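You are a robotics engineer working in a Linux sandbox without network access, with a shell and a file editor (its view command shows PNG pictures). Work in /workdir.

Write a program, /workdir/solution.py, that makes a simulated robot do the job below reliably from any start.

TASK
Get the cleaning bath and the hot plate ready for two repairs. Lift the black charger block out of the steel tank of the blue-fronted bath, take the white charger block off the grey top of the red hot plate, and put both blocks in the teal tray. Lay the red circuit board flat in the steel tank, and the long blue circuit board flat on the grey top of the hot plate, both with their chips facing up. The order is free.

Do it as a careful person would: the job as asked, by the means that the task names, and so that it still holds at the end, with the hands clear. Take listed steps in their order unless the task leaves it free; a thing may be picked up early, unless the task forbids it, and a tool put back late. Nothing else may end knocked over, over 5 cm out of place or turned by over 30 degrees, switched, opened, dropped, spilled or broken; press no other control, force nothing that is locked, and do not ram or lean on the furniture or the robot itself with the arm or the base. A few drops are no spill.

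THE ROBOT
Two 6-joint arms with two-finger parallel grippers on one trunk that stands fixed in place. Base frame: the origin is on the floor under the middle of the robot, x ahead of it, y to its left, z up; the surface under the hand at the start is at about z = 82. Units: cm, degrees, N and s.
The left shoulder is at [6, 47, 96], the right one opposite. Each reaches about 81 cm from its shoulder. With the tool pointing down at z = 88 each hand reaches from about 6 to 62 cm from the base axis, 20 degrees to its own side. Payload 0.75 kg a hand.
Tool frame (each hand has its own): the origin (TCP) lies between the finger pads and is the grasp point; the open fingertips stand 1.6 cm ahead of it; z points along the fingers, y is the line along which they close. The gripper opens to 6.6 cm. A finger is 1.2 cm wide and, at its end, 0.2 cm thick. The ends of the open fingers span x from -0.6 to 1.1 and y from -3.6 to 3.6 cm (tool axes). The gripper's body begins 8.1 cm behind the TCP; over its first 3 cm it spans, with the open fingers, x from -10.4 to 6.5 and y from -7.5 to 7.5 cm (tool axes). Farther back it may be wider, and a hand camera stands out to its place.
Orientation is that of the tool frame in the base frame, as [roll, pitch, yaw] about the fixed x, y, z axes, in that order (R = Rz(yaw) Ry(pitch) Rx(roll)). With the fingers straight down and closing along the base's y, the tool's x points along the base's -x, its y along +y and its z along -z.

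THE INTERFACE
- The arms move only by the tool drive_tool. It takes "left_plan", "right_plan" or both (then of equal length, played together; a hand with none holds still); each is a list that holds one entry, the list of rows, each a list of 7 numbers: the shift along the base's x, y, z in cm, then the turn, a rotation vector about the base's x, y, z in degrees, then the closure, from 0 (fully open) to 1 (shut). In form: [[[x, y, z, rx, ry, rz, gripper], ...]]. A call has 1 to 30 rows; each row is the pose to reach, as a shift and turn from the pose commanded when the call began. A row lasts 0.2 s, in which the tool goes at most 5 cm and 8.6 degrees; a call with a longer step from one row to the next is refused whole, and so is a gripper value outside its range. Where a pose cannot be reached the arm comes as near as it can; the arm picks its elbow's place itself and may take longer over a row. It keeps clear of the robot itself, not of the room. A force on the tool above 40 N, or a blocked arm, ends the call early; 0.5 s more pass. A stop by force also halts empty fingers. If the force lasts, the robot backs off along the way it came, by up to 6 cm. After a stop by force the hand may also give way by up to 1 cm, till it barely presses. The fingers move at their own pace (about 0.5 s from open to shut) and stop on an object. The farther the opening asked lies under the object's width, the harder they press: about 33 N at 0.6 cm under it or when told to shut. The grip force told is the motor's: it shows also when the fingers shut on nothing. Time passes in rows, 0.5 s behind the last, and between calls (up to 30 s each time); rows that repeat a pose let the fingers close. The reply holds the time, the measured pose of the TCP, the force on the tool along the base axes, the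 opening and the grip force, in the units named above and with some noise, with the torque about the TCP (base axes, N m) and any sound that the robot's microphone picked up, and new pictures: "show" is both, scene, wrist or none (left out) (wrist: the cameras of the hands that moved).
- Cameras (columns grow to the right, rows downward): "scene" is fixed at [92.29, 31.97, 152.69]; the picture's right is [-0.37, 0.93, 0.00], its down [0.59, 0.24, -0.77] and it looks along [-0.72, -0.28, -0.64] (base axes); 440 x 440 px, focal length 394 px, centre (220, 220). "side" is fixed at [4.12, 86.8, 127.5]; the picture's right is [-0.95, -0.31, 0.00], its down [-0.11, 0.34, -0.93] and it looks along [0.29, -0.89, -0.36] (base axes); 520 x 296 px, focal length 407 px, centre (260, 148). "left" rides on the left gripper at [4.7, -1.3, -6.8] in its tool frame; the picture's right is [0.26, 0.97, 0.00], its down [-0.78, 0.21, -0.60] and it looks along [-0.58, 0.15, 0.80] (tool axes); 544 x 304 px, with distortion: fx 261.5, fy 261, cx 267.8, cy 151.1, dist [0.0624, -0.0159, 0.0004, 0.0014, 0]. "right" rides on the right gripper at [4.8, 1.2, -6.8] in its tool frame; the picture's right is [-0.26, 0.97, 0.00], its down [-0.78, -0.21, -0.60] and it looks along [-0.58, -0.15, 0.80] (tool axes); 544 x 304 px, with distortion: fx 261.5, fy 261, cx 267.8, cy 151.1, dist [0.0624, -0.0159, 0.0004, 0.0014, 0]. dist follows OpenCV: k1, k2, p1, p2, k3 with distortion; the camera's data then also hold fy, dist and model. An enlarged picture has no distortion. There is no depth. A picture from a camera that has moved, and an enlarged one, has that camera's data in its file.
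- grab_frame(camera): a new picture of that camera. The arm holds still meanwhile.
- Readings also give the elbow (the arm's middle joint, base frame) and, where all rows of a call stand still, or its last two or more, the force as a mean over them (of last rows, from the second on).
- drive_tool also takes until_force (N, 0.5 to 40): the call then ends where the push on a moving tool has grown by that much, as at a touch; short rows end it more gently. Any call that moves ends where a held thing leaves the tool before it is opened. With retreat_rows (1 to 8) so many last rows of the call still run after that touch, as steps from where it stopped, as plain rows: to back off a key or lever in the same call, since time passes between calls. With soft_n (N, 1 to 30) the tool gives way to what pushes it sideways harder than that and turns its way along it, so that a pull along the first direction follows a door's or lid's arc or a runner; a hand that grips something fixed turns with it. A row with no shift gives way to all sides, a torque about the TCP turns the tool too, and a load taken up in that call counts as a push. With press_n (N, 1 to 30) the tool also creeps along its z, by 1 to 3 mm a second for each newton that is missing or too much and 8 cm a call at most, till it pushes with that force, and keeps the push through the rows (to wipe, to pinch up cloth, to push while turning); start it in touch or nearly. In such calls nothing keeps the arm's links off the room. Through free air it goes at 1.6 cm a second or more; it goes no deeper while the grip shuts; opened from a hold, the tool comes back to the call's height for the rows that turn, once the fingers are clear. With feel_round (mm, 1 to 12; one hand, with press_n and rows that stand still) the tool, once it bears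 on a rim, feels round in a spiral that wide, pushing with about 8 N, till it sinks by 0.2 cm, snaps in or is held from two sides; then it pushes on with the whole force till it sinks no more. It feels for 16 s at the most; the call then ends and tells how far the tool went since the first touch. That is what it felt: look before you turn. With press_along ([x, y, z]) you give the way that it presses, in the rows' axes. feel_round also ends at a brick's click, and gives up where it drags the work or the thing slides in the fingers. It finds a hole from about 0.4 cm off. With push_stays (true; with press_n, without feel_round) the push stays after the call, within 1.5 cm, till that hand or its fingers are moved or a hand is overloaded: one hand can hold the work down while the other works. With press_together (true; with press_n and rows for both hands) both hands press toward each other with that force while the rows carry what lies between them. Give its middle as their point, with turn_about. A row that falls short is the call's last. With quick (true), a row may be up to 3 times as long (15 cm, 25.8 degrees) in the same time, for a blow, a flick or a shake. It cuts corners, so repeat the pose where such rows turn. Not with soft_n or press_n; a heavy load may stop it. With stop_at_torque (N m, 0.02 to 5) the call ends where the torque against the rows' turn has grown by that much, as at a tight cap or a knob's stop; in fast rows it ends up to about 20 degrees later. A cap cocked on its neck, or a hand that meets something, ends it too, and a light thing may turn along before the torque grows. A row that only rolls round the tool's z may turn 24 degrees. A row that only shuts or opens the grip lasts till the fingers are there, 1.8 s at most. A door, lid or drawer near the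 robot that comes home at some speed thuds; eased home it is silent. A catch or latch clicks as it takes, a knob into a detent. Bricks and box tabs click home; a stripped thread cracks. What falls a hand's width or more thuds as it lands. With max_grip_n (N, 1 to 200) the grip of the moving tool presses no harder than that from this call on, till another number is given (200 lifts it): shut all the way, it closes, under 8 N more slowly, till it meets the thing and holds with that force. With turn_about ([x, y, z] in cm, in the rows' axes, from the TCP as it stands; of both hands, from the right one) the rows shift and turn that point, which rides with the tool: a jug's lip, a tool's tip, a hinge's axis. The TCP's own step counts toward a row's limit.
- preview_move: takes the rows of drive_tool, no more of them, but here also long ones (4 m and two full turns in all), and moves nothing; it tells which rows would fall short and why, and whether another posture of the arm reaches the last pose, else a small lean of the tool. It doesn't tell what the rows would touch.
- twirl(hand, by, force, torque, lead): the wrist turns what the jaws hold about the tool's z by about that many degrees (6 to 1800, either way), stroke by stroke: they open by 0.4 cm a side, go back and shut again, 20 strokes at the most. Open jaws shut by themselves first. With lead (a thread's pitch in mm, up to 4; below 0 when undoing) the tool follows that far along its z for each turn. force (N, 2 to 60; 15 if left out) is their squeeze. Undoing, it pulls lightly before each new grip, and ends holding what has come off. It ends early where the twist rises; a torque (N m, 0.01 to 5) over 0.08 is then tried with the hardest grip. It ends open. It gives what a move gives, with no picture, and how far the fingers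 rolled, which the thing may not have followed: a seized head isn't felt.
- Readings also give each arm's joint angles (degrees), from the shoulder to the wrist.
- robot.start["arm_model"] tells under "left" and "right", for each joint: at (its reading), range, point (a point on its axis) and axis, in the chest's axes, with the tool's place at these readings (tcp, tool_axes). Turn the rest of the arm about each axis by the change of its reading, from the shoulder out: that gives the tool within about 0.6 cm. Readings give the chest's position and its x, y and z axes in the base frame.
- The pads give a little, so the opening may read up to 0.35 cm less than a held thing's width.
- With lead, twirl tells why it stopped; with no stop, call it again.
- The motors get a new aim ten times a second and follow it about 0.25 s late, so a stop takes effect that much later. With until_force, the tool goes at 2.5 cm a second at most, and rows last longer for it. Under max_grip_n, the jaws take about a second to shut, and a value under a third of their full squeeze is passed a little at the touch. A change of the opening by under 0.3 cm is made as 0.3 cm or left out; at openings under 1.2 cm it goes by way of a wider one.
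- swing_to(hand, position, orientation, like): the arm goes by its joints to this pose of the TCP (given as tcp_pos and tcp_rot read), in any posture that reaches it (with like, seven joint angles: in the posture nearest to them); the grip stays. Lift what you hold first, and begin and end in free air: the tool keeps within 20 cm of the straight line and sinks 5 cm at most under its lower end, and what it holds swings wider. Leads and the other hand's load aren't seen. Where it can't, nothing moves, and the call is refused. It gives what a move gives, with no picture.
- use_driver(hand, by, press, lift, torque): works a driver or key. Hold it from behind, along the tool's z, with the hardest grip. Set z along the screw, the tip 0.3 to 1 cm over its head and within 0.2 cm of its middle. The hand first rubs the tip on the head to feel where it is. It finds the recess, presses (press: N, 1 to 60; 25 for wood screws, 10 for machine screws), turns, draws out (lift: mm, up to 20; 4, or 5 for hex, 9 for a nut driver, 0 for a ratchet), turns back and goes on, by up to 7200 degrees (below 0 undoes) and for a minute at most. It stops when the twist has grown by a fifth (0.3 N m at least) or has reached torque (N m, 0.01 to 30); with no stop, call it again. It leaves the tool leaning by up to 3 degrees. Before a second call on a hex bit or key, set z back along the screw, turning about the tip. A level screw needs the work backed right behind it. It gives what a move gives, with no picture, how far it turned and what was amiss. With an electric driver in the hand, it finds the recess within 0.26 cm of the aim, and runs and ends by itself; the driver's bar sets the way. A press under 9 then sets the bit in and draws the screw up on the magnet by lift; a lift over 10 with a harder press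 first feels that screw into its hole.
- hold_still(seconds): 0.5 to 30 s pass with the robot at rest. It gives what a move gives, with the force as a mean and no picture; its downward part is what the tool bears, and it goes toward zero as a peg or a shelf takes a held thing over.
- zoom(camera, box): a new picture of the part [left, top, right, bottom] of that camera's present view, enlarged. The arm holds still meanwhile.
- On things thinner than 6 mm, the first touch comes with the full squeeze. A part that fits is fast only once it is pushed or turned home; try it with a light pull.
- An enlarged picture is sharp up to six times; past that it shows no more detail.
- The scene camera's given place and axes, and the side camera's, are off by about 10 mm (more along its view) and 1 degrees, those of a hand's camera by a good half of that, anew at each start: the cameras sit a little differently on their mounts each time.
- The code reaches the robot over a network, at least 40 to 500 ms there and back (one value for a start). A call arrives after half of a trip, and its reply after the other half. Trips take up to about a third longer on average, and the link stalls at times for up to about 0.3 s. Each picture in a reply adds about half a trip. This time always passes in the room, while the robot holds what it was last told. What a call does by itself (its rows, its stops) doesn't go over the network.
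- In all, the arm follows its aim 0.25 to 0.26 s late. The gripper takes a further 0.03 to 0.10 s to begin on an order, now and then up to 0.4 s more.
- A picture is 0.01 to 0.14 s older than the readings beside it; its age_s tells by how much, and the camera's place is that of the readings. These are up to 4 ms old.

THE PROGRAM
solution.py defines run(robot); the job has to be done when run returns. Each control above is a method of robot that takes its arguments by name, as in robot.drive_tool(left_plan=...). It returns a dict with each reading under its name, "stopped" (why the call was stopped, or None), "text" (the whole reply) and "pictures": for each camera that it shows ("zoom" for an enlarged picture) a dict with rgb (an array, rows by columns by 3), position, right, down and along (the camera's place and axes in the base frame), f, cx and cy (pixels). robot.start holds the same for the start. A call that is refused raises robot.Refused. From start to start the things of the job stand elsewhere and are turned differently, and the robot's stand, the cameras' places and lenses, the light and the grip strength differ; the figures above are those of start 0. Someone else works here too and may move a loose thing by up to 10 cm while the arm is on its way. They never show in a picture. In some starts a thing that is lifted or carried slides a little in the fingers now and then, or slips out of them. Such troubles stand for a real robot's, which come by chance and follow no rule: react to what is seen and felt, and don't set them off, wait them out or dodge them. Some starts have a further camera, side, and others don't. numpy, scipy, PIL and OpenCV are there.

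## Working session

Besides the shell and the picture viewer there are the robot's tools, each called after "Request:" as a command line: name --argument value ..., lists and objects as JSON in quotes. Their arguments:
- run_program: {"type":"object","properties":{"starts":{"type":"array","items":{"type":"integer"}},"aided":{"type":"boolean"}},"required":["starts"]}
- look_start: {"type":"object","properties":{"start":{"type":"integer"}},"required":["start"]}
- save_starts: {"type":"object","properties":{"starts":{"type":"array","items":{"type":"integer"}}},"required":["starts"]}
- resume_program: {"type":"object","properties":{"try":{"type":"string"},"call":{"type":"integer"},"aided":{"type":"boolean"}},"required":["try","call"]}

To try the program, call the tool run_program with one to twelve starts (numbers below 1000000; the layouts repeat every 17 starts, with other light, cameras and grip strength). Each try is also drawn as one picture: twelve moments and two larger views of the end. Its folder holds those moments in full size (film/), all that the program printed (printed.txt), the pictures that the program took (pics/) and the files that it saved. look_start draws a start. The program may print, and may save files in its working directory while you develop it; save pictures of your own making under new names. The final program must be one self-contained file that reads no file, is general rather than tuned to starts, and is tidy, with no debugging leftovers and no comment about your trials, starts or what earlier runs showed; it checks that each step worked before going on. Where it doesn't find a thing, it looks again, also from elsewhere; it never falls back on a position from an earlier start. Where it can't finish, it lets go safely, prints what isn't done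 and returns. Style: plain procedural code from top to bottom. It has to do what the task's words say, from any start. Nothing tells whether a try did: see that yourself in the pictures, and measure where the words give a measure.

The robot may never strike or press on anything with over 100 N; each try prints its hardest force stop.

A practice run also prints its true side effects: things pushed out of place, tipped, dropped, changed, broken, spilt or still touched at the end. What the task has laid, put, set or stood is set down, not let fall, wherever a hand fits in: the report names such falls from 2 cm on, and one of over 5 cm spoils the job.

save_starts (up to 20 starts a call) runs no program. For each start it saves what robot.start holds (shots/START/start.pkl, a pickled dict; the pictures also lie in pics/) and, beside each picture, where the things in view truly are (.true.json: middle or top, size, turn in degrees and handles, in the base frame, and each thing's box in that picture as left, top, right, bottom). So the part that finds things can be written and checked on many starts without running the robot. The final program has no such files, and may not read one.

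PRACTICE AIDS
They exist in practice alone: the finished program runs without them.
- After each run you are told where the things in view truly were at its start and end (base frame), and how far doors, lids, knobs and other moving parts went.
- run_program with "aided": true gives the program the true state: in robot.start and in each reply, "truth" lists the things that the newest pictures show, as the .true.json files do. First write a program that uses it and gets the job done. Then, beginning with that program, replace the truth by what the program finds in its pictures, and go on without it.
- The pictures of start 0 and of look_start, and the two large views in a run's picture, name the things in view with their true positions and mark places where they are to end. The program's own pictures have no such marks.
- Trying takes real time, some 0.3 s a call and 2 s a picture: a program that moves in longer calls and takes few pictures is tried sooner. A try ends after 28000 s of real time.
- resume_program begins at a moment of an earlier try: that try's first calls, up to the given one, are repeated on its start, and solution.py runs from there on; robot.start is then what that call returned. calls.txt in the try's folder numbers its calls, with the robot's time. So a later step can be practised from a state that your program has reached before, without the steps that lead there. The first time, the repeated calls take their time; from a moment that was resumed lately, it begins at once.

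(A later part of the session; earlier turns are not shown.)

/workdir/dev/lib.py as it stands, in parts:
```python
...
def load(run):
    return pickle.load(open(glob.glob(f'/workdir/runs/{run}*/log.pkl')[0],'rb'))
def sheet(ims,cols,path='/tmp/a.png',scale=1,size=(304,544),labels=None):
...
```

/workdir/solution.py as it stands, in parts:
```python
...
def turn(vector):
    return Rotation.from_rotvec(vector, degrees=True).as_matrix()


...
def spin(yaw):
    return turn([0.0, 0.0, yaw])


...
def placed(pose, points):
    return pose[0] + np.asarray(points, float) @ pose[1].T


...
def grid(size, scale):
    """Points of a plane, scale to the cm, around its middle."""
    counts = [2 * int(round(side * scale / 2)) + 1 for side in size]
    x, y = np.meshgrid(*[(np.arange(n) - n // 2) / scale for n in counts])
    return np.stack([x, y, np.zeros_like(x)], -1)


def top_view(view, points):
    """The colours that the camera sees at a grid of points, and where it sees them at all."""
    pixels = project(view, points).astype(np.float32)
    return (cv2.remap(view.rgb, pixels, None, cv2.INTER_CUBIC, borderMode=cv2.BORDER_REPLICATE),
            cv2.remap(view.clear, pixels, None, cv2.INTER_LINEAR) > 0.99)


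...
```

Request:
run_program --starts '[0,4,7,9,12,15]' --aided true

```text
start 0: the program ran to its end; ended at 157 s after 90 calls; force stops 0; side effects: none; picture: runs/007_start0/film.png
truly, at the start (base frame, cm): wall charger middle [36.6, 38.1, 92.5], turned -92.0 degrees; job tray middle [42.0, 10.5, 83.4], turned 2.0 degrees; wall charger middle [42.3, -25.5, 92.5], turned -34.0 degrees; logic board middle [31.4, 6.2, 82.2], turned 177.0 degrees; ultrasonic bath tank top [36.7, 38.1, 91.2], turned -90.0 degrees; logic board middle [30.5, -7.5, 82.2], turned 76.0 degrees; preheater plate top [39.0, -24.0, 91.2], turned -90.0 degrees; preheater middle [39.0, -24.0, 86.6], turned -90.0 degrees; preheater heat dial middle [29.0, -24.3, 85.6], turned to 0.0 degrees (shut 0.0, open 240.0); ultrasonic bath stop button middle [27.8, 30.4, 87.0], slid to -0.0 (shut 0.0, open 0.3); ultrasonic bath start button middle [27.8, 34.0, 87.0], slid to -0.0 (shut 0.0, open 0.3); tweezers middle [52.0, -13.0, 82.4], turned -80.0 degrees; preheater power switch middle [29.6, -30.5, 86.0], turned to -12.0 degrees (shut -12.0, open 12.0); mended lead right plug middle [53.0, -2.6, 82.6], turned -88.0 degrees; ultrasonic bath middle [36.7, 38.1, 89.3], turned -90.0 degrees; pry tool middle [56.0, -13.9, 82.3], turned -94.0 degrees
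truly, at the end (base frame, cm): wall charger middle [36.6, 38.1, 92.5], turned -92.0 degrees; job tray middle [42.0, 10.5, 83.4], turned 2.0 degrees; wall charger middle [42.3, -25.5, 92.5], turned -34.0 degrees; logic board middle [31.4, 6.2, 82.2], turned 177.0 degrees; ultrasonic bath tank top [36.7, 38.1, 91.2], turned -90.0 degrees; logic board middle [30.5, -7.5, 82.2], turned 76.0 degrees; preheater plate top [39.0, -24.0, 91.2], turned -90.0 degrees; ultrasonic bath start button middle [27.8, 34.0, 87.0], slid to -0.0 (shut 0.0, open 0.3); ultrasonic bath time dial middle [27.0, 39.0, 86.5], turned to 120.0 degrees (shut 0.0, open 240.0); ultrasonic bath stop button middle [27.8, 30.4, 87.0], slid to -0.0 (shut 0.0, open 0.3); ultrasonic bath middle [36.7, 38.1, 89.3], turned -90.0 degrees; preheater power switch middle [29.6, -30.5, 86.0], turned to -12.0 degrees (shut -12.0, open 12.0); preheater heat dial middle [29.0, -24.3, 85.6], turned to 0.0 degrees (shut 0.0, open 240.0); preheater middle [39.0, -24.0, 86.6], turned -90.0 degrees; ultrasonic bath cord middle [43.9, 48.1, 83.3]; screwdriver middle [50.7, -32.2, 82.6], turned 0.0 degrees
truly, parts that move: preheater heat dial turns from 0 (shut) to 240 (open) degrees: 0 at the start, 0 to 0 on the way, 0 at the end; ultrasonic bath stop button slides from 0 (shut) to 3 (open) mm: -0 at the start, -0 to -0 on the way, -0 at the end; ultrasonic bath start button slides from 0 (shut) to 3 (open) mm: -0 at the start, -0 to -0 on the way, -0 at the end; preheater power switch turns from -12 (shut) to 12 (open) degrees: -12 at the start, -12 to -12 on the way, -12 at the end; ultrasonic bath time dial turns from 0 (shut) to 240 (open) degrees: 120 at the start, 120 to 120 on the way, 120 at the end
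mount 1.0 [ 0.24 -0.8   0.03 -0.04  0.   -0.06]
4 [0.6  0.28 0.2  0.69 0.98 0.23] [-0.17 -0.49  0.2   0.06  1.02  1.52  0.38  0.19 -0.01  0.72 -0.22  0.11  0.01]
mount 1.0 [-0.71  0.33  0.59  0.51 -0.51  0.22]
4 [0.14 0.18 0.4  0.42 0.41 0.22] [-0.08 -0.86  0.61  1.69 -0.07 -2.72  0.24  0.42 -0.05  0.58  0.39 -0.19  0.03]
out of reach tray [ 32.81  -1.69 104.5 ]

start 4: the program ran to its end; ended at 149 s after 90 calls; force stops 0; side effects: charger main was dragged, not carried; picture: runs/007_start4/film.png
truly, at the start (base frame, cm): wall charger middle [36.6, 28.1, 92.5], turned -92.0 degrees; job tray middle [41.0, 0.0, 83.2], turned 0.0 degrees; wall charger middle [44.0, -33.5, 92.5], turned -142.0 degrees; logic board middle [27.7, 3.7, 82.2], turned -18.0 degrees; ultrasonic bath tank top [36.7, 28.1, 91.2], turned -90.0 degrees; logic board middle [31.0, -16.1, 82.2], turned -114.0 degrees; preheater plate top [39.0, -34.0, 91.2], turned -90.0 degrees; ultrasonic bath stop button middle [27.8, 20.4, 87.0], slid to -0.0 (shut 0.0, open 0.3); preheater middle [39.0, -34.0, 86.6], turned -90.0 degrees; preheater heat dial middle [29.0, -34.3, 85.6], turned to 0.0 degrees (shut 0.0, open 240.0); ultrasonic bath start button middle [27.8, 24.0, 87.0], slid to -0.0 (shut 0.0, open 0.3); ultrasonic bath middle [36.7, 28.1, 89.3], turned -90.0 degrees; mended lead right plug middle [53.0, -12.6, 82.6], turned -88.0 degrees; ultrasonic bath time dial middle [27.0, 29.0, 86.5], turned to 120.0 degrees (shut 0.0, open 240.0); tweezers middle [52.0, -23.0, 82.4], turned -80.0 degrees; preheater power switch middle [29.6, -40.5, 86.0], turned to -12.0 degrees (shut -12.0, open 12.0)
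truly, at the end (base frame, cm): wall charger middle [36.6, 28.1, 92.5], turned -92.0 degrees; job tray middle [41.0, 0.0, 83.2], turned 0.0 degrees; wall charger middle [36.1, -35.9, 92.5], turned -135.0 degrees; logic board middle [27.7, 3.7, 82.2], turned -18.0 degrees; ultrasonic bath tank top [36.7, 28.1, 91.2], turned -90.0 degrees; logic board middle [31.0, -16.1, 82.2], turned -114.0 degrees; preheater plate top [39.0, -34.0, 91.2], turned -90.0 degrees; ultrasonic bath time dial middle [27.0, 29.0, 86.5], turned to 120.0 degrees (shut 0.0, open 240.0); preheater heat dial middle [29.0, -34.3, 85.6], turned to 0.0 degrees (shut 0.0, open 240.0); preheater power switch middle [29.6, -40.5, 86.0], turned to -12.0 degrees (shut -12.0, open 12.0); ultrasonic bath start button middle [27.8, 24.0, 87.0], slid to -0.0 (shut 0.0, open 0.3); ultrasonic bath middle [36.7, 28.1, 89.3], turned -90.0 degrees; ultrasonic bath stop button middle [27.8, 20.4, 87.0], slid to -0.0 (shut 0.0, open 0.3); preheater middle [39.0, -34.0, 86.6], turned -90.0 degrees; ultrasonic bath plug middle [43.5, 47.1, 84.2], turned -88.0 degrees; ultrasonic bath cord middle [43.9, 38.1, 83.3]
truly, parts that move: ultrasonic bath stop button slides from 0 (shut) to 3 (open) mm: -0 at the start, -0 to -0 on the way, -0 at the end; preheater heat dial turns from 0 (shut) to 240 (open) degrees: 0 at the start, 0 to 0 on the way, 0 at the end; ultrasonic bath start button slides from 0 (shut) to 3 (open) mm: -0 at the start, -0 to -0 on the way, -0 at the end; ultrasonic bath time dial turns from 0 (shut) to 240 (open) degrees: 120 at the start, 120 to 120 on the way, 120 at the end; preheater power switch turns from -12 (shut) to 12 (open) degrees: -12 at the start, -12 to -12 on the way, -12 at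 the end
mount 1.0 [ 0.02  0.44 -0.72 -0.25 -0.29 -0.49]
5 [0.28 0.14 0.53 0.19 0.44 0.12] [ 0.06  0.65 -1.2  -1.19  0.91  1.89  0.1   0.17 -0.05  0.72  0.13  0.14  0.03]
mount 1.0 [ 0.34 -0.15 -0.57 -0.04 -0.09  0.05]
4 [0.1  0.28 0.15 0.47 0.31 0.3 ] [-0.05 -0.88  0.52  1.56 -2.81 -2.17  0.05  0.26 -0.02  0.29  0.47 -0.16  0.01]

start 7: the program ran to its end; ended at 148 s after 90 calls; force stops 0; side effects: none; picture: runs/007_start7/film.png
truly, at the start (base frame, cm): wall charger middle [41.6, 33.1, 92.5], turned -92.0 degrees; job tray middle [46.0, 5.0, 83.2], turned 0.0 degrees; wall charger middle [50.0, -24.8, 92.5], turned 34.0 degrees; logic board middle [32.8, 8.5, 82.2], turned 98.0 degrees; ultrasonic bath tank top [41.7, 33.1, 91.2], turned -90.0 degrees; logic board middle [31.4, -9.1, 82.2], turned -175.0 degrees; preheater plate top [44.0, -29.0, 91.2], turned -90.0 degrees; ultrasonic bath stop button middle [32.8, 25.4, 87.0], slid to -0.0 (shut 0.0, open 0.3); ultrasonic bath start button middle [32.8, 29.0, 87.0], slid to -0.0 (shut 0.0, open 0.3); ultrasonic bath middle [41.7, 33.1, 89.3], turned -90.0 degrees; ultrasonic bath time dial middle [32.0, 34.0, 86.5], turned to 120.0 degrees (shut 0.0, open 240.0); preheater heat dial middle [34.0, -29.3, 85.6], turned to 0.0 degrees (shut 0.0, open 240.0); preheater middle [44.0, -29.0, 86.6], turned -90.0 degrees; preheater power switch middle [34.6, -35.5, 86.0], turned to -12.0 degrees (shut -12.0, open 12.0); mended lead left plug middle [57.0, 18.6, 82.6], turned -88.0 degrees; mended lead left half middle [57.1, 12.3, 82.4]
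truly, at the end (base frame, cm): wall charger middle [41.6, 33.1, 92.5], turned -92.0 degrees; job tray middle [46.0, 5.0, 83.2], turned 0.0 degrees; wall charger middle [50.0, -24.8, 92.5], turned 34.0 degrees; logic board middle [32.8, 8.5, 82.2], turned 98.0 degrees; ultrasonic bath tank top [41.7, 33.1, 91.2], turned -90.0 degrees; logic board middle [31.4, -9.1, 82.2], turned -175.0 degrees; preheater plate top [44.0, -29.0, 91.2], turned -90.0 degrees; ultrasonic bath time dial middle [32.0, 34.0, 86.5], turned to 120.0 degrees (shut 0.0, open 240.0); ultrasonic bath start button middle [32.8, 29.0, 87.0], slid to -0.0 (shut 0.0, open 0.3); preheater power switch middle [34.6, -35.5, 86.0], turned to -12.0 degrees (shut -12.0, open 12.0); ultrasonic bath stop button middle [32.8, 25.4, 87.0], slid to -0.0 (shut 0.0, open 0.3); preheater heat dial middle [34.0, -29.3, 85.6], turned to 0.0 degrees (shut 0.0, open 240.0); ultrasonic bath middle [41.7, 33.1, 89.3], turned -90.0 degrees; preheater middle [44.0, -29.0, 86.6], turned -90.0 degrees; ultrasonic bath cord middle [48.9, 43.1, 83.3]; ultrasonic bath plug middle [48.5, 52.1, 84.2], turned -88.0 degrees
truly, parts that move: ultrasonic bath stop button slides from 0 (shut) to 3 (open) mm: -0 at the start, -0 to -0 on the way, -0 at the end; ultrasonic bath start button slides from 0 (shut) to 3 (open) mm: -0 at the start, -0 to -0 on the way, -0 at the end; ultrasonic bath time dial turns from 0 (shut) to 240 (open) degrees: 120 at the start, 120 to 120 on the way, 120 at the end; preheater heat dial turns from 0 (shut) to 240 (open) degrees: 0 at the start, 0 to 0 on the way, 0 at the end; preheater power switch turns from -12 (shut) to 12 (open) degrees: -12 at the start, -12 to -12 on the way, -12 at the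 end
mount 1.0 [ 0.5   0.22 -0.58 -0.29 -0.43  0.08]
5 [0.23 0.18 0.53 0.43 0.41 0.29] [-0.03 -0.24 -0.27 -4.7   1.28 -0.34  0.28 -0.01 -0.06 -0.   -0.12 -0.03  0.03]
mount 1.0 [-0.02  0.28  0.42 -0.2  -0.11 -0.73]
2 [0.01 0.13 0.01 0.84 0.27 0.87] [ 0.04 -0.64 -0.25 -0.46  0.49  2.49 -0.35 -0.1   0.04 -0.06  0.32  0.18 -0.02]
out of reach tray [ 36.81  -7.19 104.5 ]

start 9: the program ran to its end; ended at 132 s after 90 calls; force stops 0; side effects: none; picture: runs/007_start9/film.png
truly, at the start (base frame, cm): wall charger middle [41.6, 33.1, 92.5], turned -92.0 degrees; job tray middle [46.0, 5.0, 83.2], turned 0.0 degrees; wall charger middle [48.7, -28.1, 92.5], turned 157.0 degrees; logic board middle [31.8, 9.8, 82.2], turned 136.0 degrees; ultrasonic bath tank top [41.7, 33.1, 91.2], turned -90.0 degrees; logic board middle [33.1, -14.8, 82.2], turned 120.0 degrees; preheater plate top [44.0, -29.0, 91.2], turned -90.0 degrees; ultrasonic bath stop button middle [32.8, 25.4, 87.0], slid to -0.0 (shut 0.0, open 0.3); ultrasonic bath start button middle [32.8, 29.0, 87.0], slid to -0.0 (shut 0.0, open 0.3); ultrasonic bath time dial middle [32.0, 34.0, 86.5], turned to 120.0 degrees (shut 0.0, open 240.0); ultrasonic bath middle [41.7, 33.1, 89.3], turned -90.0 degrees; preheater heat dial middle [34.0, -29.3, 85.6], turned to 0.0 degrees (shut 0.0, open 240.0); mended lead left plug middle [57.0, 18.6, 82.6], turned -88.0 degrees; mended lead left half middle [57.1, 12.3, 82.4]; preheater middle [44.0, -29.0, 86.6], turned -90.0 degrees; preheater power switch middle [34.6, -35.5, 86.0], turned to -12.0 degrees (shut -12.0, open 12.0)
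truly, at the end (base frame, cm): wall charger middle [41.6, 33.1, 92.5], turned -92.0 degrees; job tray middle [46.0, 5.0, 83.2], turned 0.0 degrees; wall charger middle [48.7, -28.1, 92.5], turned 157.0 degrees; logic board middle [31.8, 9.8, 82.2], turned 136.0 degrees; ultrasonic bath tank top [41.7, 33.1, 91.2], turned -90.0 degrees; logic board middle [33.1, -14.8, 82.2], turned 120.0 degrees; preheater plate top [44.0, -29.0, 91.2], turned -90.0 degrees; ultrasonic bath time dial middle [32.0, 34.0, 86.5], turned to 120.0 degrees (shut 0.0, open 240.0); preheater power switch middle [34.6, -35.5, 86.0], turned to -12.0 degrees (shut -12.0, open 12.0); preheater heat dial middle [34.0, -29.3, 85.6], turned to 0.0 degrees (shut 0.0, open 240.0); ultrasonic bath middle [41.7, 33.1, 89.3], turned -90.0 degrees; preheater middle [44.0, -29.0, 86.6], turned -90.0 degrees; ultrasonic bath cord middle [48.9, 43.1, 83.3]; ultrasonic bath plug middle [48.5, 52.1, 84.2], turned -88.0 degrees; preheater cord middle [56.1, -33.8, 83.7]; screwdriver middle [55.7, -37.2, 82.6], turned 0.0 degrees
truly, parts that move: ultrasonic bath stop button slides from 0 (shut) to 3 (open) mm: -0 at the start, -0 to -0 on the way, -0 at the end; ultrasonic bath start button slides from 0 (shut) to 3 (open) mm: -0 at the start, -0 to -0 on the way, -0 at the end; ultrasonic bath time dial turns from 0 (shut) to 240 (open) degrees: 120 at the start, 120 to 120 on the way, 120 at the end; preheater heat dial turns from 0 (shut) to 240 (open) degrees: 0 at the start, 0 to 0 on the way, 0 at the end; preheater power switch turns from -12 (shut) to 12 (open) degrees: -12 at the start, -12 to -12 on the way, -12 at the end
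mount 1.0 [-0.47 -0.5   0.44  0.08 -0.56  0.04]
4 [0.2  0.21 0.55 0.6  0.54 0.28] [ 0.06 -1.5   1.02  0.42 -1.97  0.11  0.04  0.01  0.1  -0.01  0.52  0.01 -0.06]
mount 1.0 [-0.55 -0.28  0.68  0.04 -0.73  0.09]
4 [0.18 0.19 0.12 0.33 0.56 0.17] [ 0.12  1.03 -1.07  1.62  0.06 -2.01  0.07 -0.02 -0.15  0.12  0.1  -0.15  0.08]
out of reach tray [ 36.81  -7.19 104.5 ]

start 12: the program ran to its end; ended at 144 s after 90 calls; force stops 0; side effects: none; picture: runs/007_start12/film.png
truly, at the start (base frame, cm): wall charger middle [36.6, 33.1, 92.5], turned -92.0 degrees; job tray middle [42.2, 10.5, 83.4], turned -5.0 degrees; wall charger middle [39.5, -25.6, 92.5], turned 154.0 degrees; logic board middle [26.0, 2.6, 82.2], turned 3.0 degrees; ultrasonic bath tank top [36.7, 33.0, 91.2], turned -90.0 degrees; logic board middle [27.1, -12.5, 82.2], turned 100.0 degrees; preheater plate top [39.0, -29.0, 91.2], turned -90.0 degrees; ultrasonic bath stop button middle [27.8, 25.4, 87.0], slid to -0.0 (shut 0.0, open 0.3); ultrasonic bath start button middle [27.8, 29.0, 87.0], slid to -0.0 (shut 0.0, open 0.3); preheater heat dial middle [28.9, -29.3, 85.6], turned to 0.0 degrees (shut 0.0, open 240.0); preheater middle [39.0, -29.0, 86.6], turned -90.0 degrees; ultrasonic bath middle [36.8, 33.0, 89.3], turned -90.0 degrees; ultrasonic bath time dial middle [27.0, 34.0, 86.5], turned to 120.0 degrees (shut 0.0, open 240.0); preheater power switch middle [29.6, -35.5, 86.0], turned to -12.0 degrees (shut -12.0, open 12.0); mended lead right plug middle [53.0, -7.6, 82.6], turned -88.0 degrees; tweezers middle [52.0, -18.0, 82.4], turned -80.0 degrees
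truly, at the end (base frame, cm): wall charger middle [36.6, 33.1, 92.5], turned -92.0 degrees; job tray middle [42.2, 10.5, 83.4], turned -5.0 degrees; wall charger middle [39.5, -25.6, 92.5], turned 154.0 degrees; logic board middle [26.0, 2.6, 82.2], turned 3.0 degrees; ultrasonic bath tank top [36.7, 33.0, 91.2], turned -90.0 degrees; logic board middle [27.1, -12.5, 82.2], turned 100.0 degrees; preheater plate top [39.0, -29.0, 91.2], turned -90.0 degrees; ultrasonic bath middle [36.8, 33.0, 89.3], turned -90.0 degrees; preheater power switch middle [29.6, -35.5, 86.0], turned to -12.0 degrees (shut -12.0, open 12.0); preheater heat dial middle [28.9, -29.3, 85.6], turned to 0.0 degrees (shut 0.0, open 240.0); preheater middle [39.0, -29.0, 86.6], turned -90.0 degrees; ultrasonic bath cord middle [43.9, 43.1, 83.3]; ultrasonic bath plug middle [43.5, 52.1, 84.2], turned -88.0 degrees; preheater cord middle [51.1, -33.8, 83.7]; screwdriver middle [50.7, -37.2, 82.6], turned 0.0 degrees; preheater plug middle [56.0, -39.0, 84.3], turned -90.0 degrees
truly, parts that move: ultrasonic bath stop button slides from 0 (shut) to 3 (open) mm: -0 at the start, -0 to -0 on the way, -0 at the end; ultrasonic bath start button slides from 0 (shut) to 3 (open) mm: -0 at the start, -0 to -0 on the way, -0 at the end; preheater heat dial turns from 0 (shut) to 240 (open) degrees: 0 at the start, 0 to 0 on the way, 0 at the end; ultrasonic bath time dial turns from 0 (shut) to 240 (open) degrees: 120 at the start, 120 to 120 on the way, 120 at the end; preheater power switch turns from -12 (shut) to 12 (open) degrees: -12 at the start, -12 to -12 on the way, -12 at the end
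mount 1.0 [ 1.45 -0.35 -1.47 -0.31 -0.13  0.09]
4 [0.12 0.16 0.1  0.56 0.27 0.28] [ 0.02  0.34 -0.64  0.24  0.44  0.49  0.15  0.01 -0.04  0.19  0.2   0.04  0.02]
mount 1.0 [ 0.2   0.1  -0.27  0.11 -0.48  0.05]
2 [0.03 0.14 0.02 0.54 0.15 0.41] [-0.01 -1.12 -0.87  6.84  0.41 -1.34  0.89  0.21 -0.06  0.03 -0.71 -0.1   0.04]
out of reach tray [ 33.01  -1.69 104.5 ]

start 15: the program ran to its end; ended at 152 s after 90 calls; force stops 0; side effects: none; picture: runs/007_start15/film.png
truly, at the start (base frame, cm): wall charger middle [36.6, 28.1, 92.5], turned -92.0 degrees; job tray middle [41.0, 0.0, 83.2], turned 0.0 degrees; wall charger middle [33.8, -31.0, 92.5], turned -65.0 degrees; logic board middle [26.9, 10.3, 82.2], turned -123.0 degrees; ultrasonic bath tank top [36.7, 28.0, 91.2], turned -90.0 degrees; logic board middle [35.1, -21.6, 82.2], turned 88.0 degrees; preheater plate top [39.0, -34.0, 91.2], turned -90.0 degrees; ultrasonic bath stop button middle [27.8, 20.4, 87.0], slid to -0.0 (shut 0.0, open 0.3); ultrasonic bath start button middle [27.8, 24.0, 87.0], slid to -0.0 (shut 0.0, open 0.3); ultrasonic bath time dial middle [27.0, 29.0, 86.5], turned to 120.0 degrees (shut 0.0, open 240.0); ultrasonic bath middle [36.8, 28.0, 89.3], turned -90.0 degrees; preheater middle [39.0, -34.0, 86.6], turned -90.0 degrees; preheater heat dial middle [28.9, -34.3, 85.6], turned to 0.0 degrees (shut 0.0, open 240.0); preheater power switch middle [29.6, -40.5, 86.0], turned to -12.0 degrees (shut -12.0, open 12.0); mended lead left plug middle [52.0, 13.6, 82.6], turned -88.0 degrees; mended lead left half middle [52.1, 7.3, 82.4]
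truly, at the end (base frame, cm): wall charger middle [36.6, 28.1, 92.5], turned -92.0 degrees; job tray middle [41.0, 0.0, 83.2], turned 0.0 degrees; wall charger middle [33.8, -31.0, 92.5], turned -65.0 degrees; logic board middle [26.9, 10.3, 82.2], turned -123.0 degrees; ultrasonic bath tank top [36.7, 28.0, 91.2], turned -90.0 degrees; logic board middle [35.1, -21.6, 82.2], turned 88.0 degrees; preheater plate top [39.0, -34.0, 91.2], turned -90.0 degrees; preheater power switch middle [29.6, -40.5, 86.0], turned to -12.0 degrees (shut -12.0, open 12.0); preheater heat dial middle [28.9, -34.3, 85.6], turned to 0.0 degrees (shut 0.0, open 240.0); ultrasonic bath middle [36.8, 28.0, 89.3], turned -90.0 degrees; preheater middle [39.0, -34.0, 86.6], turned -90.0 degrees; ultrasonic bath plug middle [43.5, 47.1, 84.2], turned -88.0 degrees; ultrasonic bath cord middle [43.9, 38.1, 83.3]; preheater cord middle [51.1, -38.8, 83.7]; screwdriver middle [50.7, -42.2, 82.6], turned 0.0 degrees; preheater plug middle [56.0, -44.0, 84.3], turned -90.0 degrees
truly, parts that move: ultrasonic bath stop button slides from 0 (shut) to 3 (open) mm: -0 at the start, -0 to -0 on the way, -0 at the end; ultrasonic bath start button slides from 0 (shut) to 3 (open) mm: -0 at the start, -0 to -0 on the way, -0 at the end; ultrasonic bath time dial turns from 0 (shut) to 240 (open) degrees: 120 at the start, 120 to 120 on the way, 120 at the end; preheater heat dial turns from 0 (shut) to 240 (open) degrees: 0 at the start, 0 to 0 on the way, 0 at the end; preheater power switch turns from -12 (shut) to 12 (open) degrees: -12 at the start, -12 to -12 on the way, -12 at the end
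mount 1.0 [-0.05 -0.01 -0.04  0.06 -0.55 -0.26]
5 [0.21 0.24 0.44 1.02 0.34 0.45] [-0.21  0.51 -0.47 -2.43  1.12  3.33  0.43  0.28 -0.23 -0.2  -0.23  0.22  0.12]
mount 1.0 [-0.17  0.15  0.5   0.24 -0.07  0.36]
2 [0.06 0.15 0.1  0.44 0.23 0.22] [ 0.02 -1.03  0.42  2.8   0.99 -2.04  0.91  0.34 -0.02  0.36 -0.66 -0.15  0.01]
```

```bash
cd /workdir; cat >> dev/lib.py <<'E'
def views(run,start):
    d=pickle.load(open(glob.glob(f'/workdir/runs/{run}_start{start}/views.pkl')[0],'rb'))
    for v in d['views']: v.rgb=v.rgb.astype('f4'); v.clear=v.clear.astype('f4')
    return d
def outline(v):
    im=v.rgb.astype('u1').copy(); e=cv2.morphologyEx(v.clear.astype('u1'),cv2.MORPH_GRADIENT,np.ones((2,2))); im[e>0]=(255,0,255); return im
E
python3 -c "
import sys; sys.path.insert(0,'dev')
from lib import *
ims=[]
for s in (0,4,7,9,12,15):
    V=views('007',s)['views']; ims+=[outline(V[i]) for i in (0,8,9,10,11)]
sheet(ims,5,scale=0.7)
ims=[]
for s in (0,4,7,9,12,15):
    V=views('007',s)['views']; ims+=[outline(V[13+i]) for i in (0,2,8,9,11)]
sheet(ims,5,'/tmp/b.png',scale=0.7)
"
```

```text
(no output)
```

View /tmp/a.png

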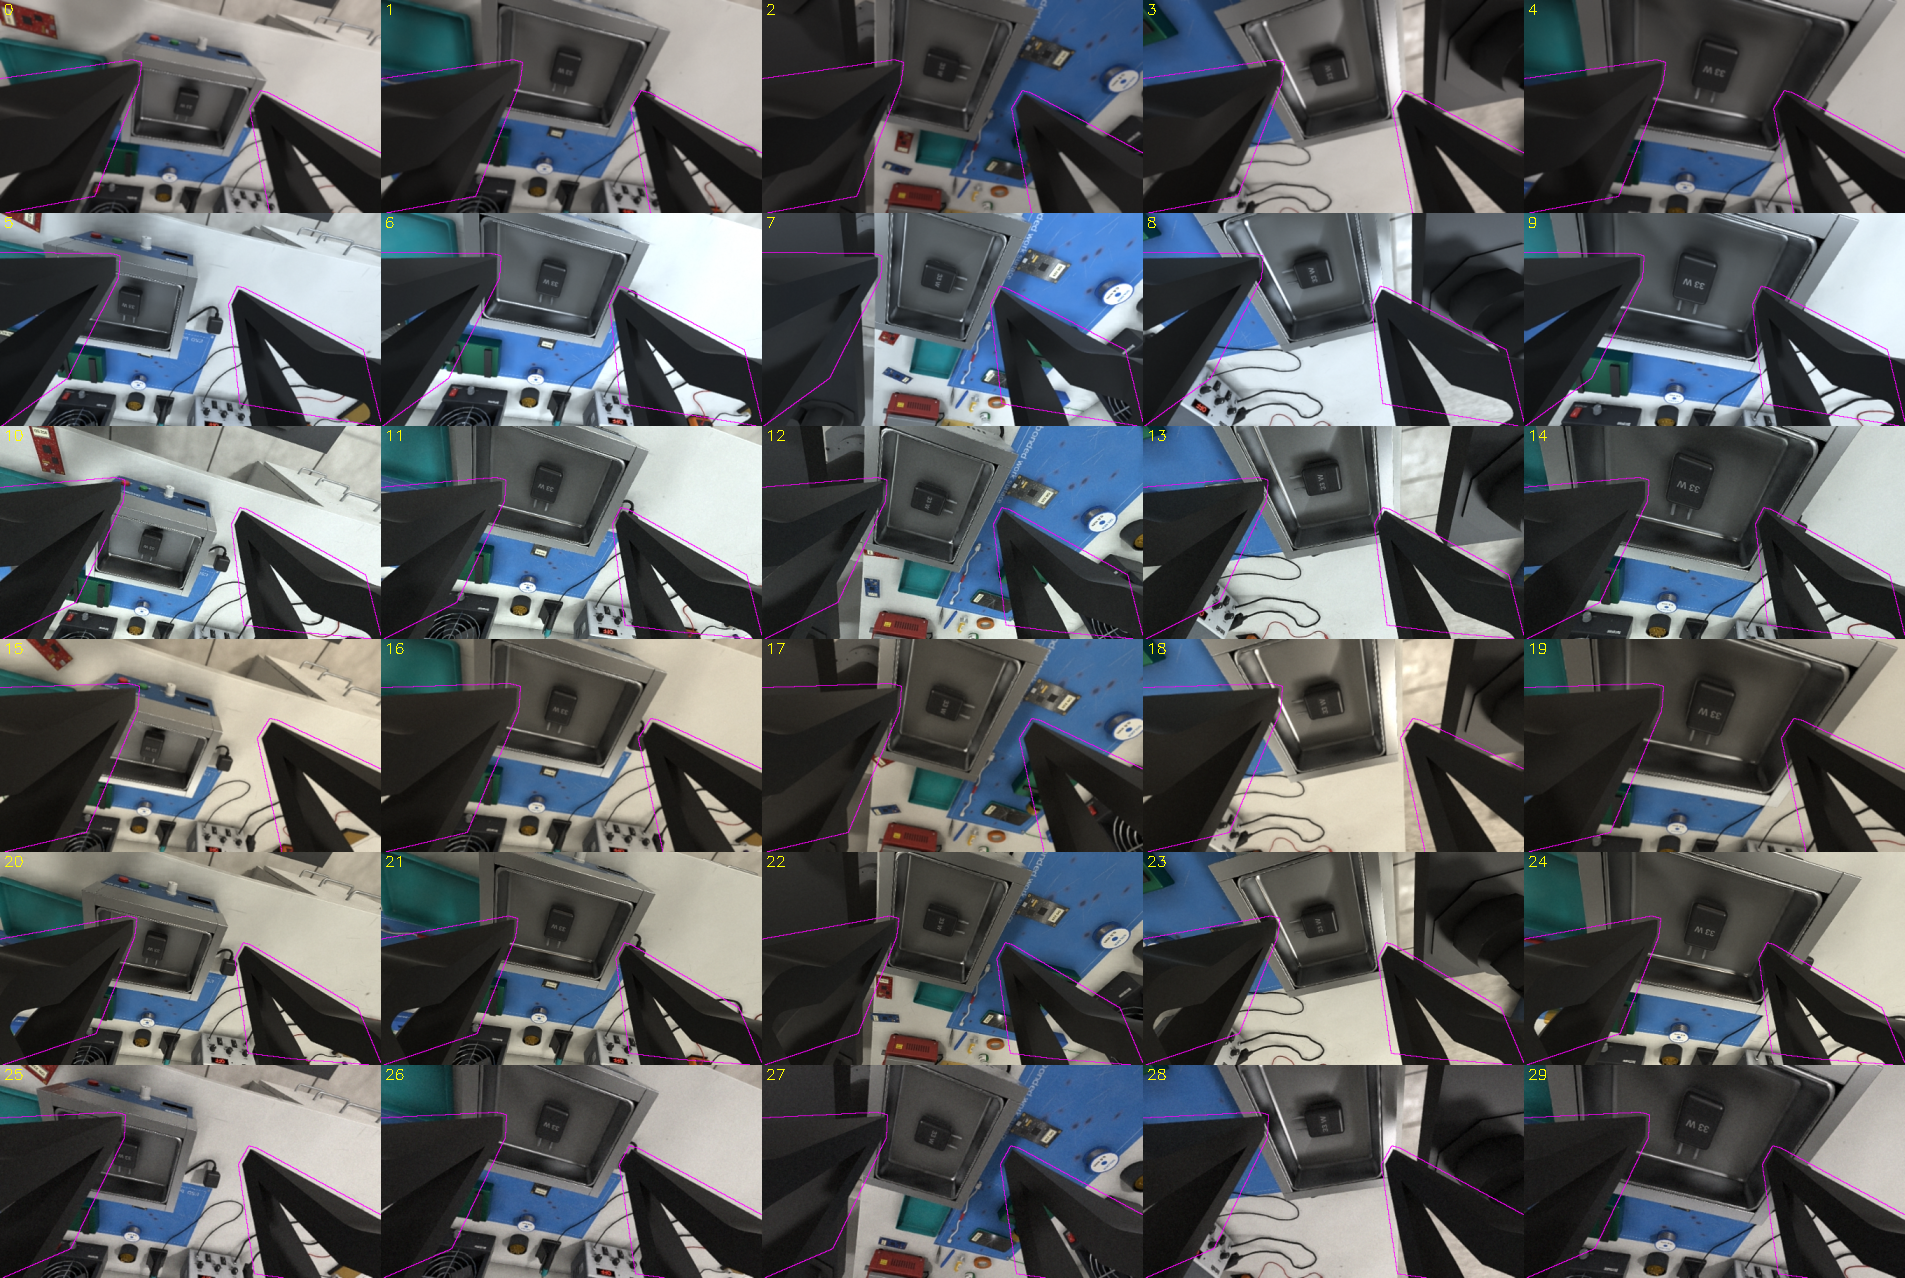

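View /tmp/b.png

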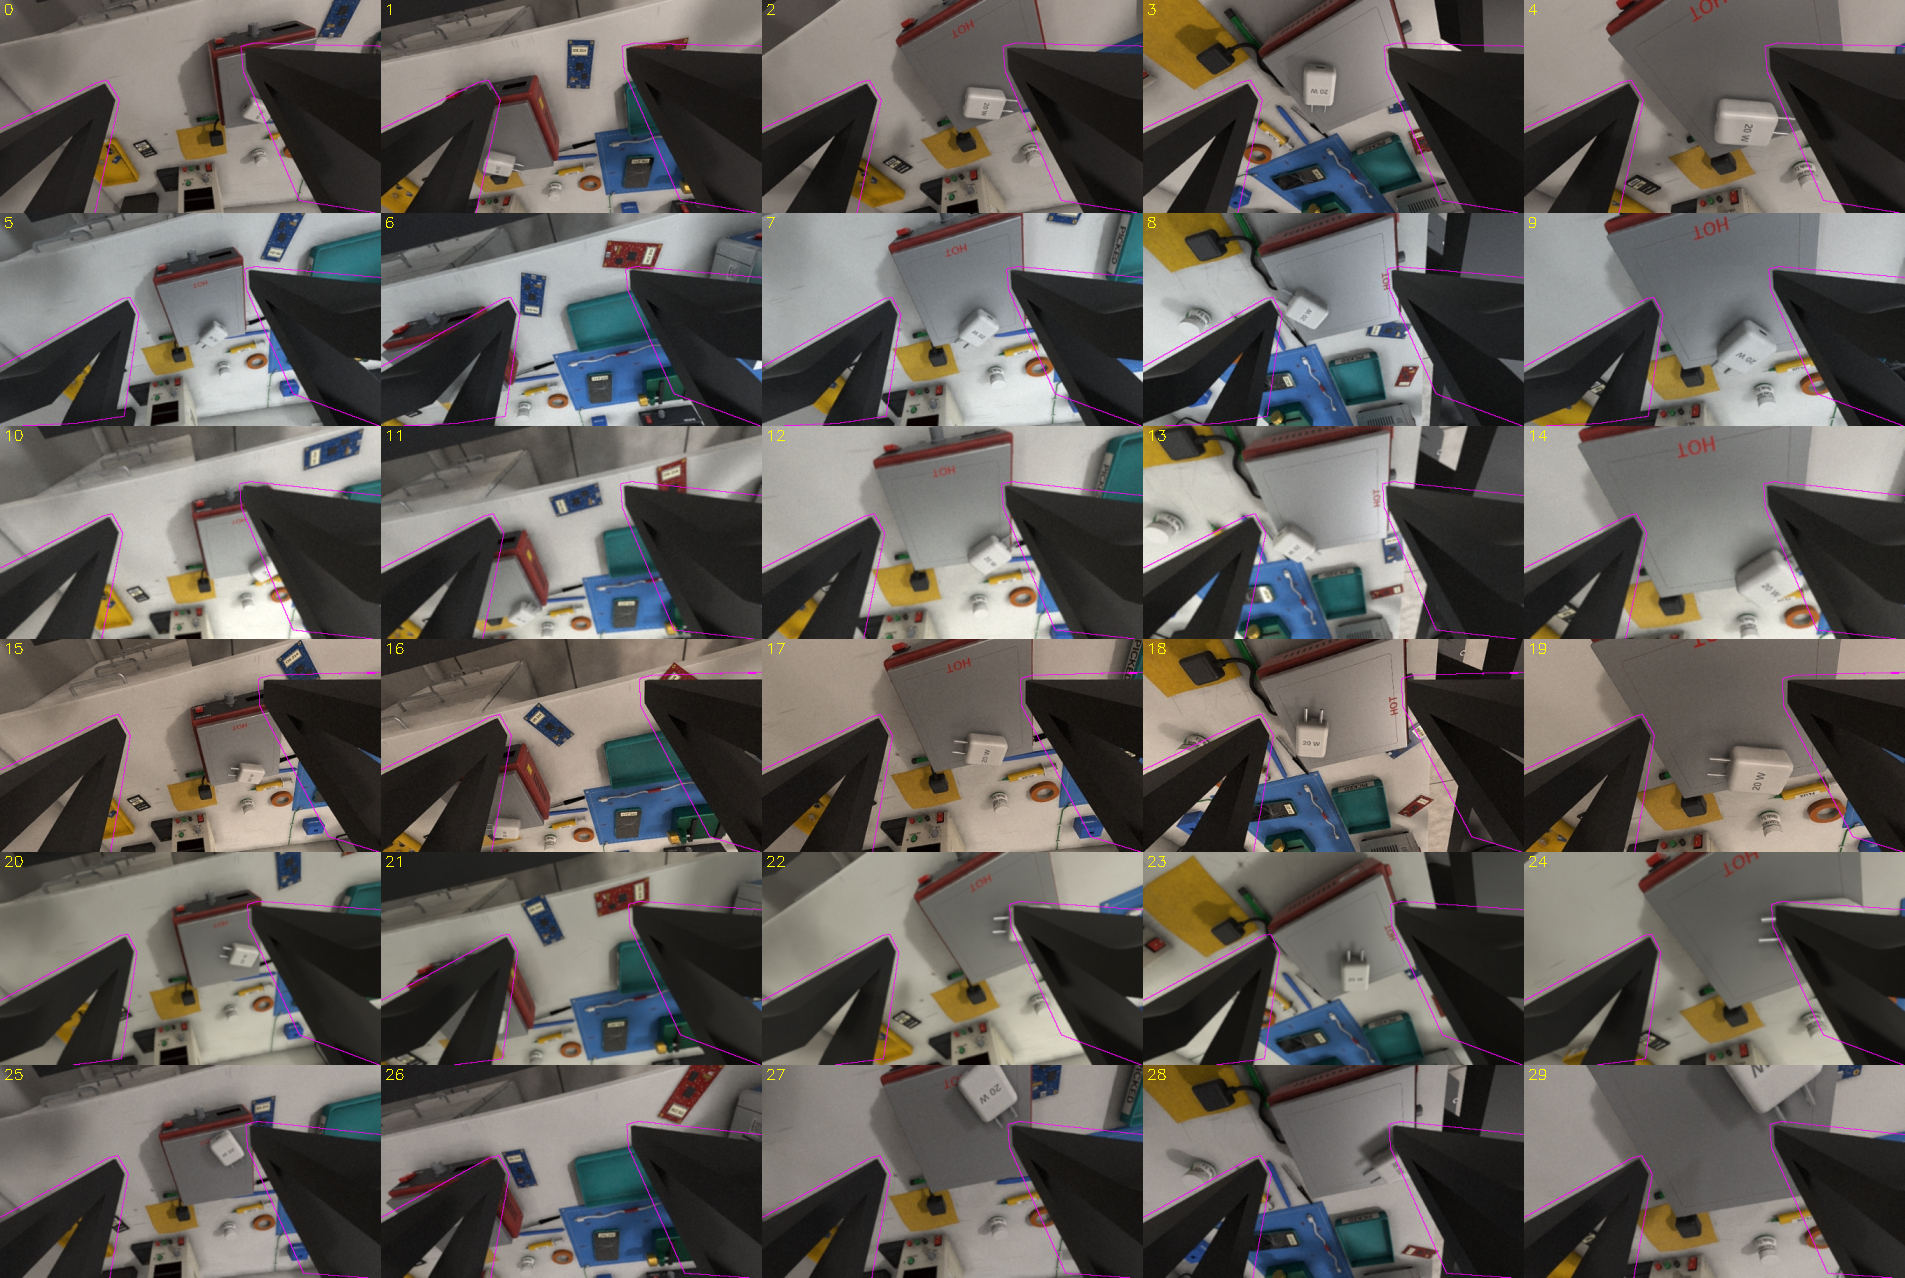

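```bash
cd /workdir; cat > /tmp/r.py <<'E'
import sys; sys.path.insert(0,'dev')
from lib import *
import solution as S
def tr(v,n,k=0):
    t=[t for t in v.truth if t['name']==n][k]; return np.array(t.get('centre',t.get('top'))),t['yaw']
def orth(v,c,R,size,sc):
    rgb,cl=S.top_view(v,S.placed((np.array(c,float),R),S.grid(size,sc))); rgb=255*(rgb.clip(0,255)/255)**0.7; rgb[~cl]*=0.3
    im=np.ascontiguousarray(rgb.astype('u1')); h,w=im.shape[:2]
    for k in range(-15,16):
        l=8 if k%5==0 else 3
        cv2.line(im,(w//2+k*sc,h//2-l),(w//2+k*sc,h//2+l),(255,255,0),1); cv2.line(im,(w//2-l,h//2+k*sc),(w//2+l,h//2+k*sc),(255,255,0),1)
    return im
ims=[]
for s,i in ((4,8),(4,9),(7,8),(7,10)):
    v=views('007',s)['views'][i]; c,_=tr(v,'ultrasonic bath tank'); ims.append(orth(v,c+[-.15,0,5.1],S.turn([0,-1.7,0]),(24,24),20))
for s,i in ((4,21),(4,22),(9,21),(9,23)):
    v=views('007',s)['views'][i]; c,_=tr(v,'preheater plate'); ims.append(orth(v,c,np.eye(3),(24,24),20))
for s,i in ((4,7),(9,7),(4,20),(7,7)):
    v=views('007',s)['views'][i]; c,y=tr(v,'job tray'); c[2]=84.5; ims.append(orth(v,c,S.spin(y),(24,24),20))
sheet(ims,4,size=(481,481))
E
python3 /tmp/r.py
```

```text
(no output)
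```

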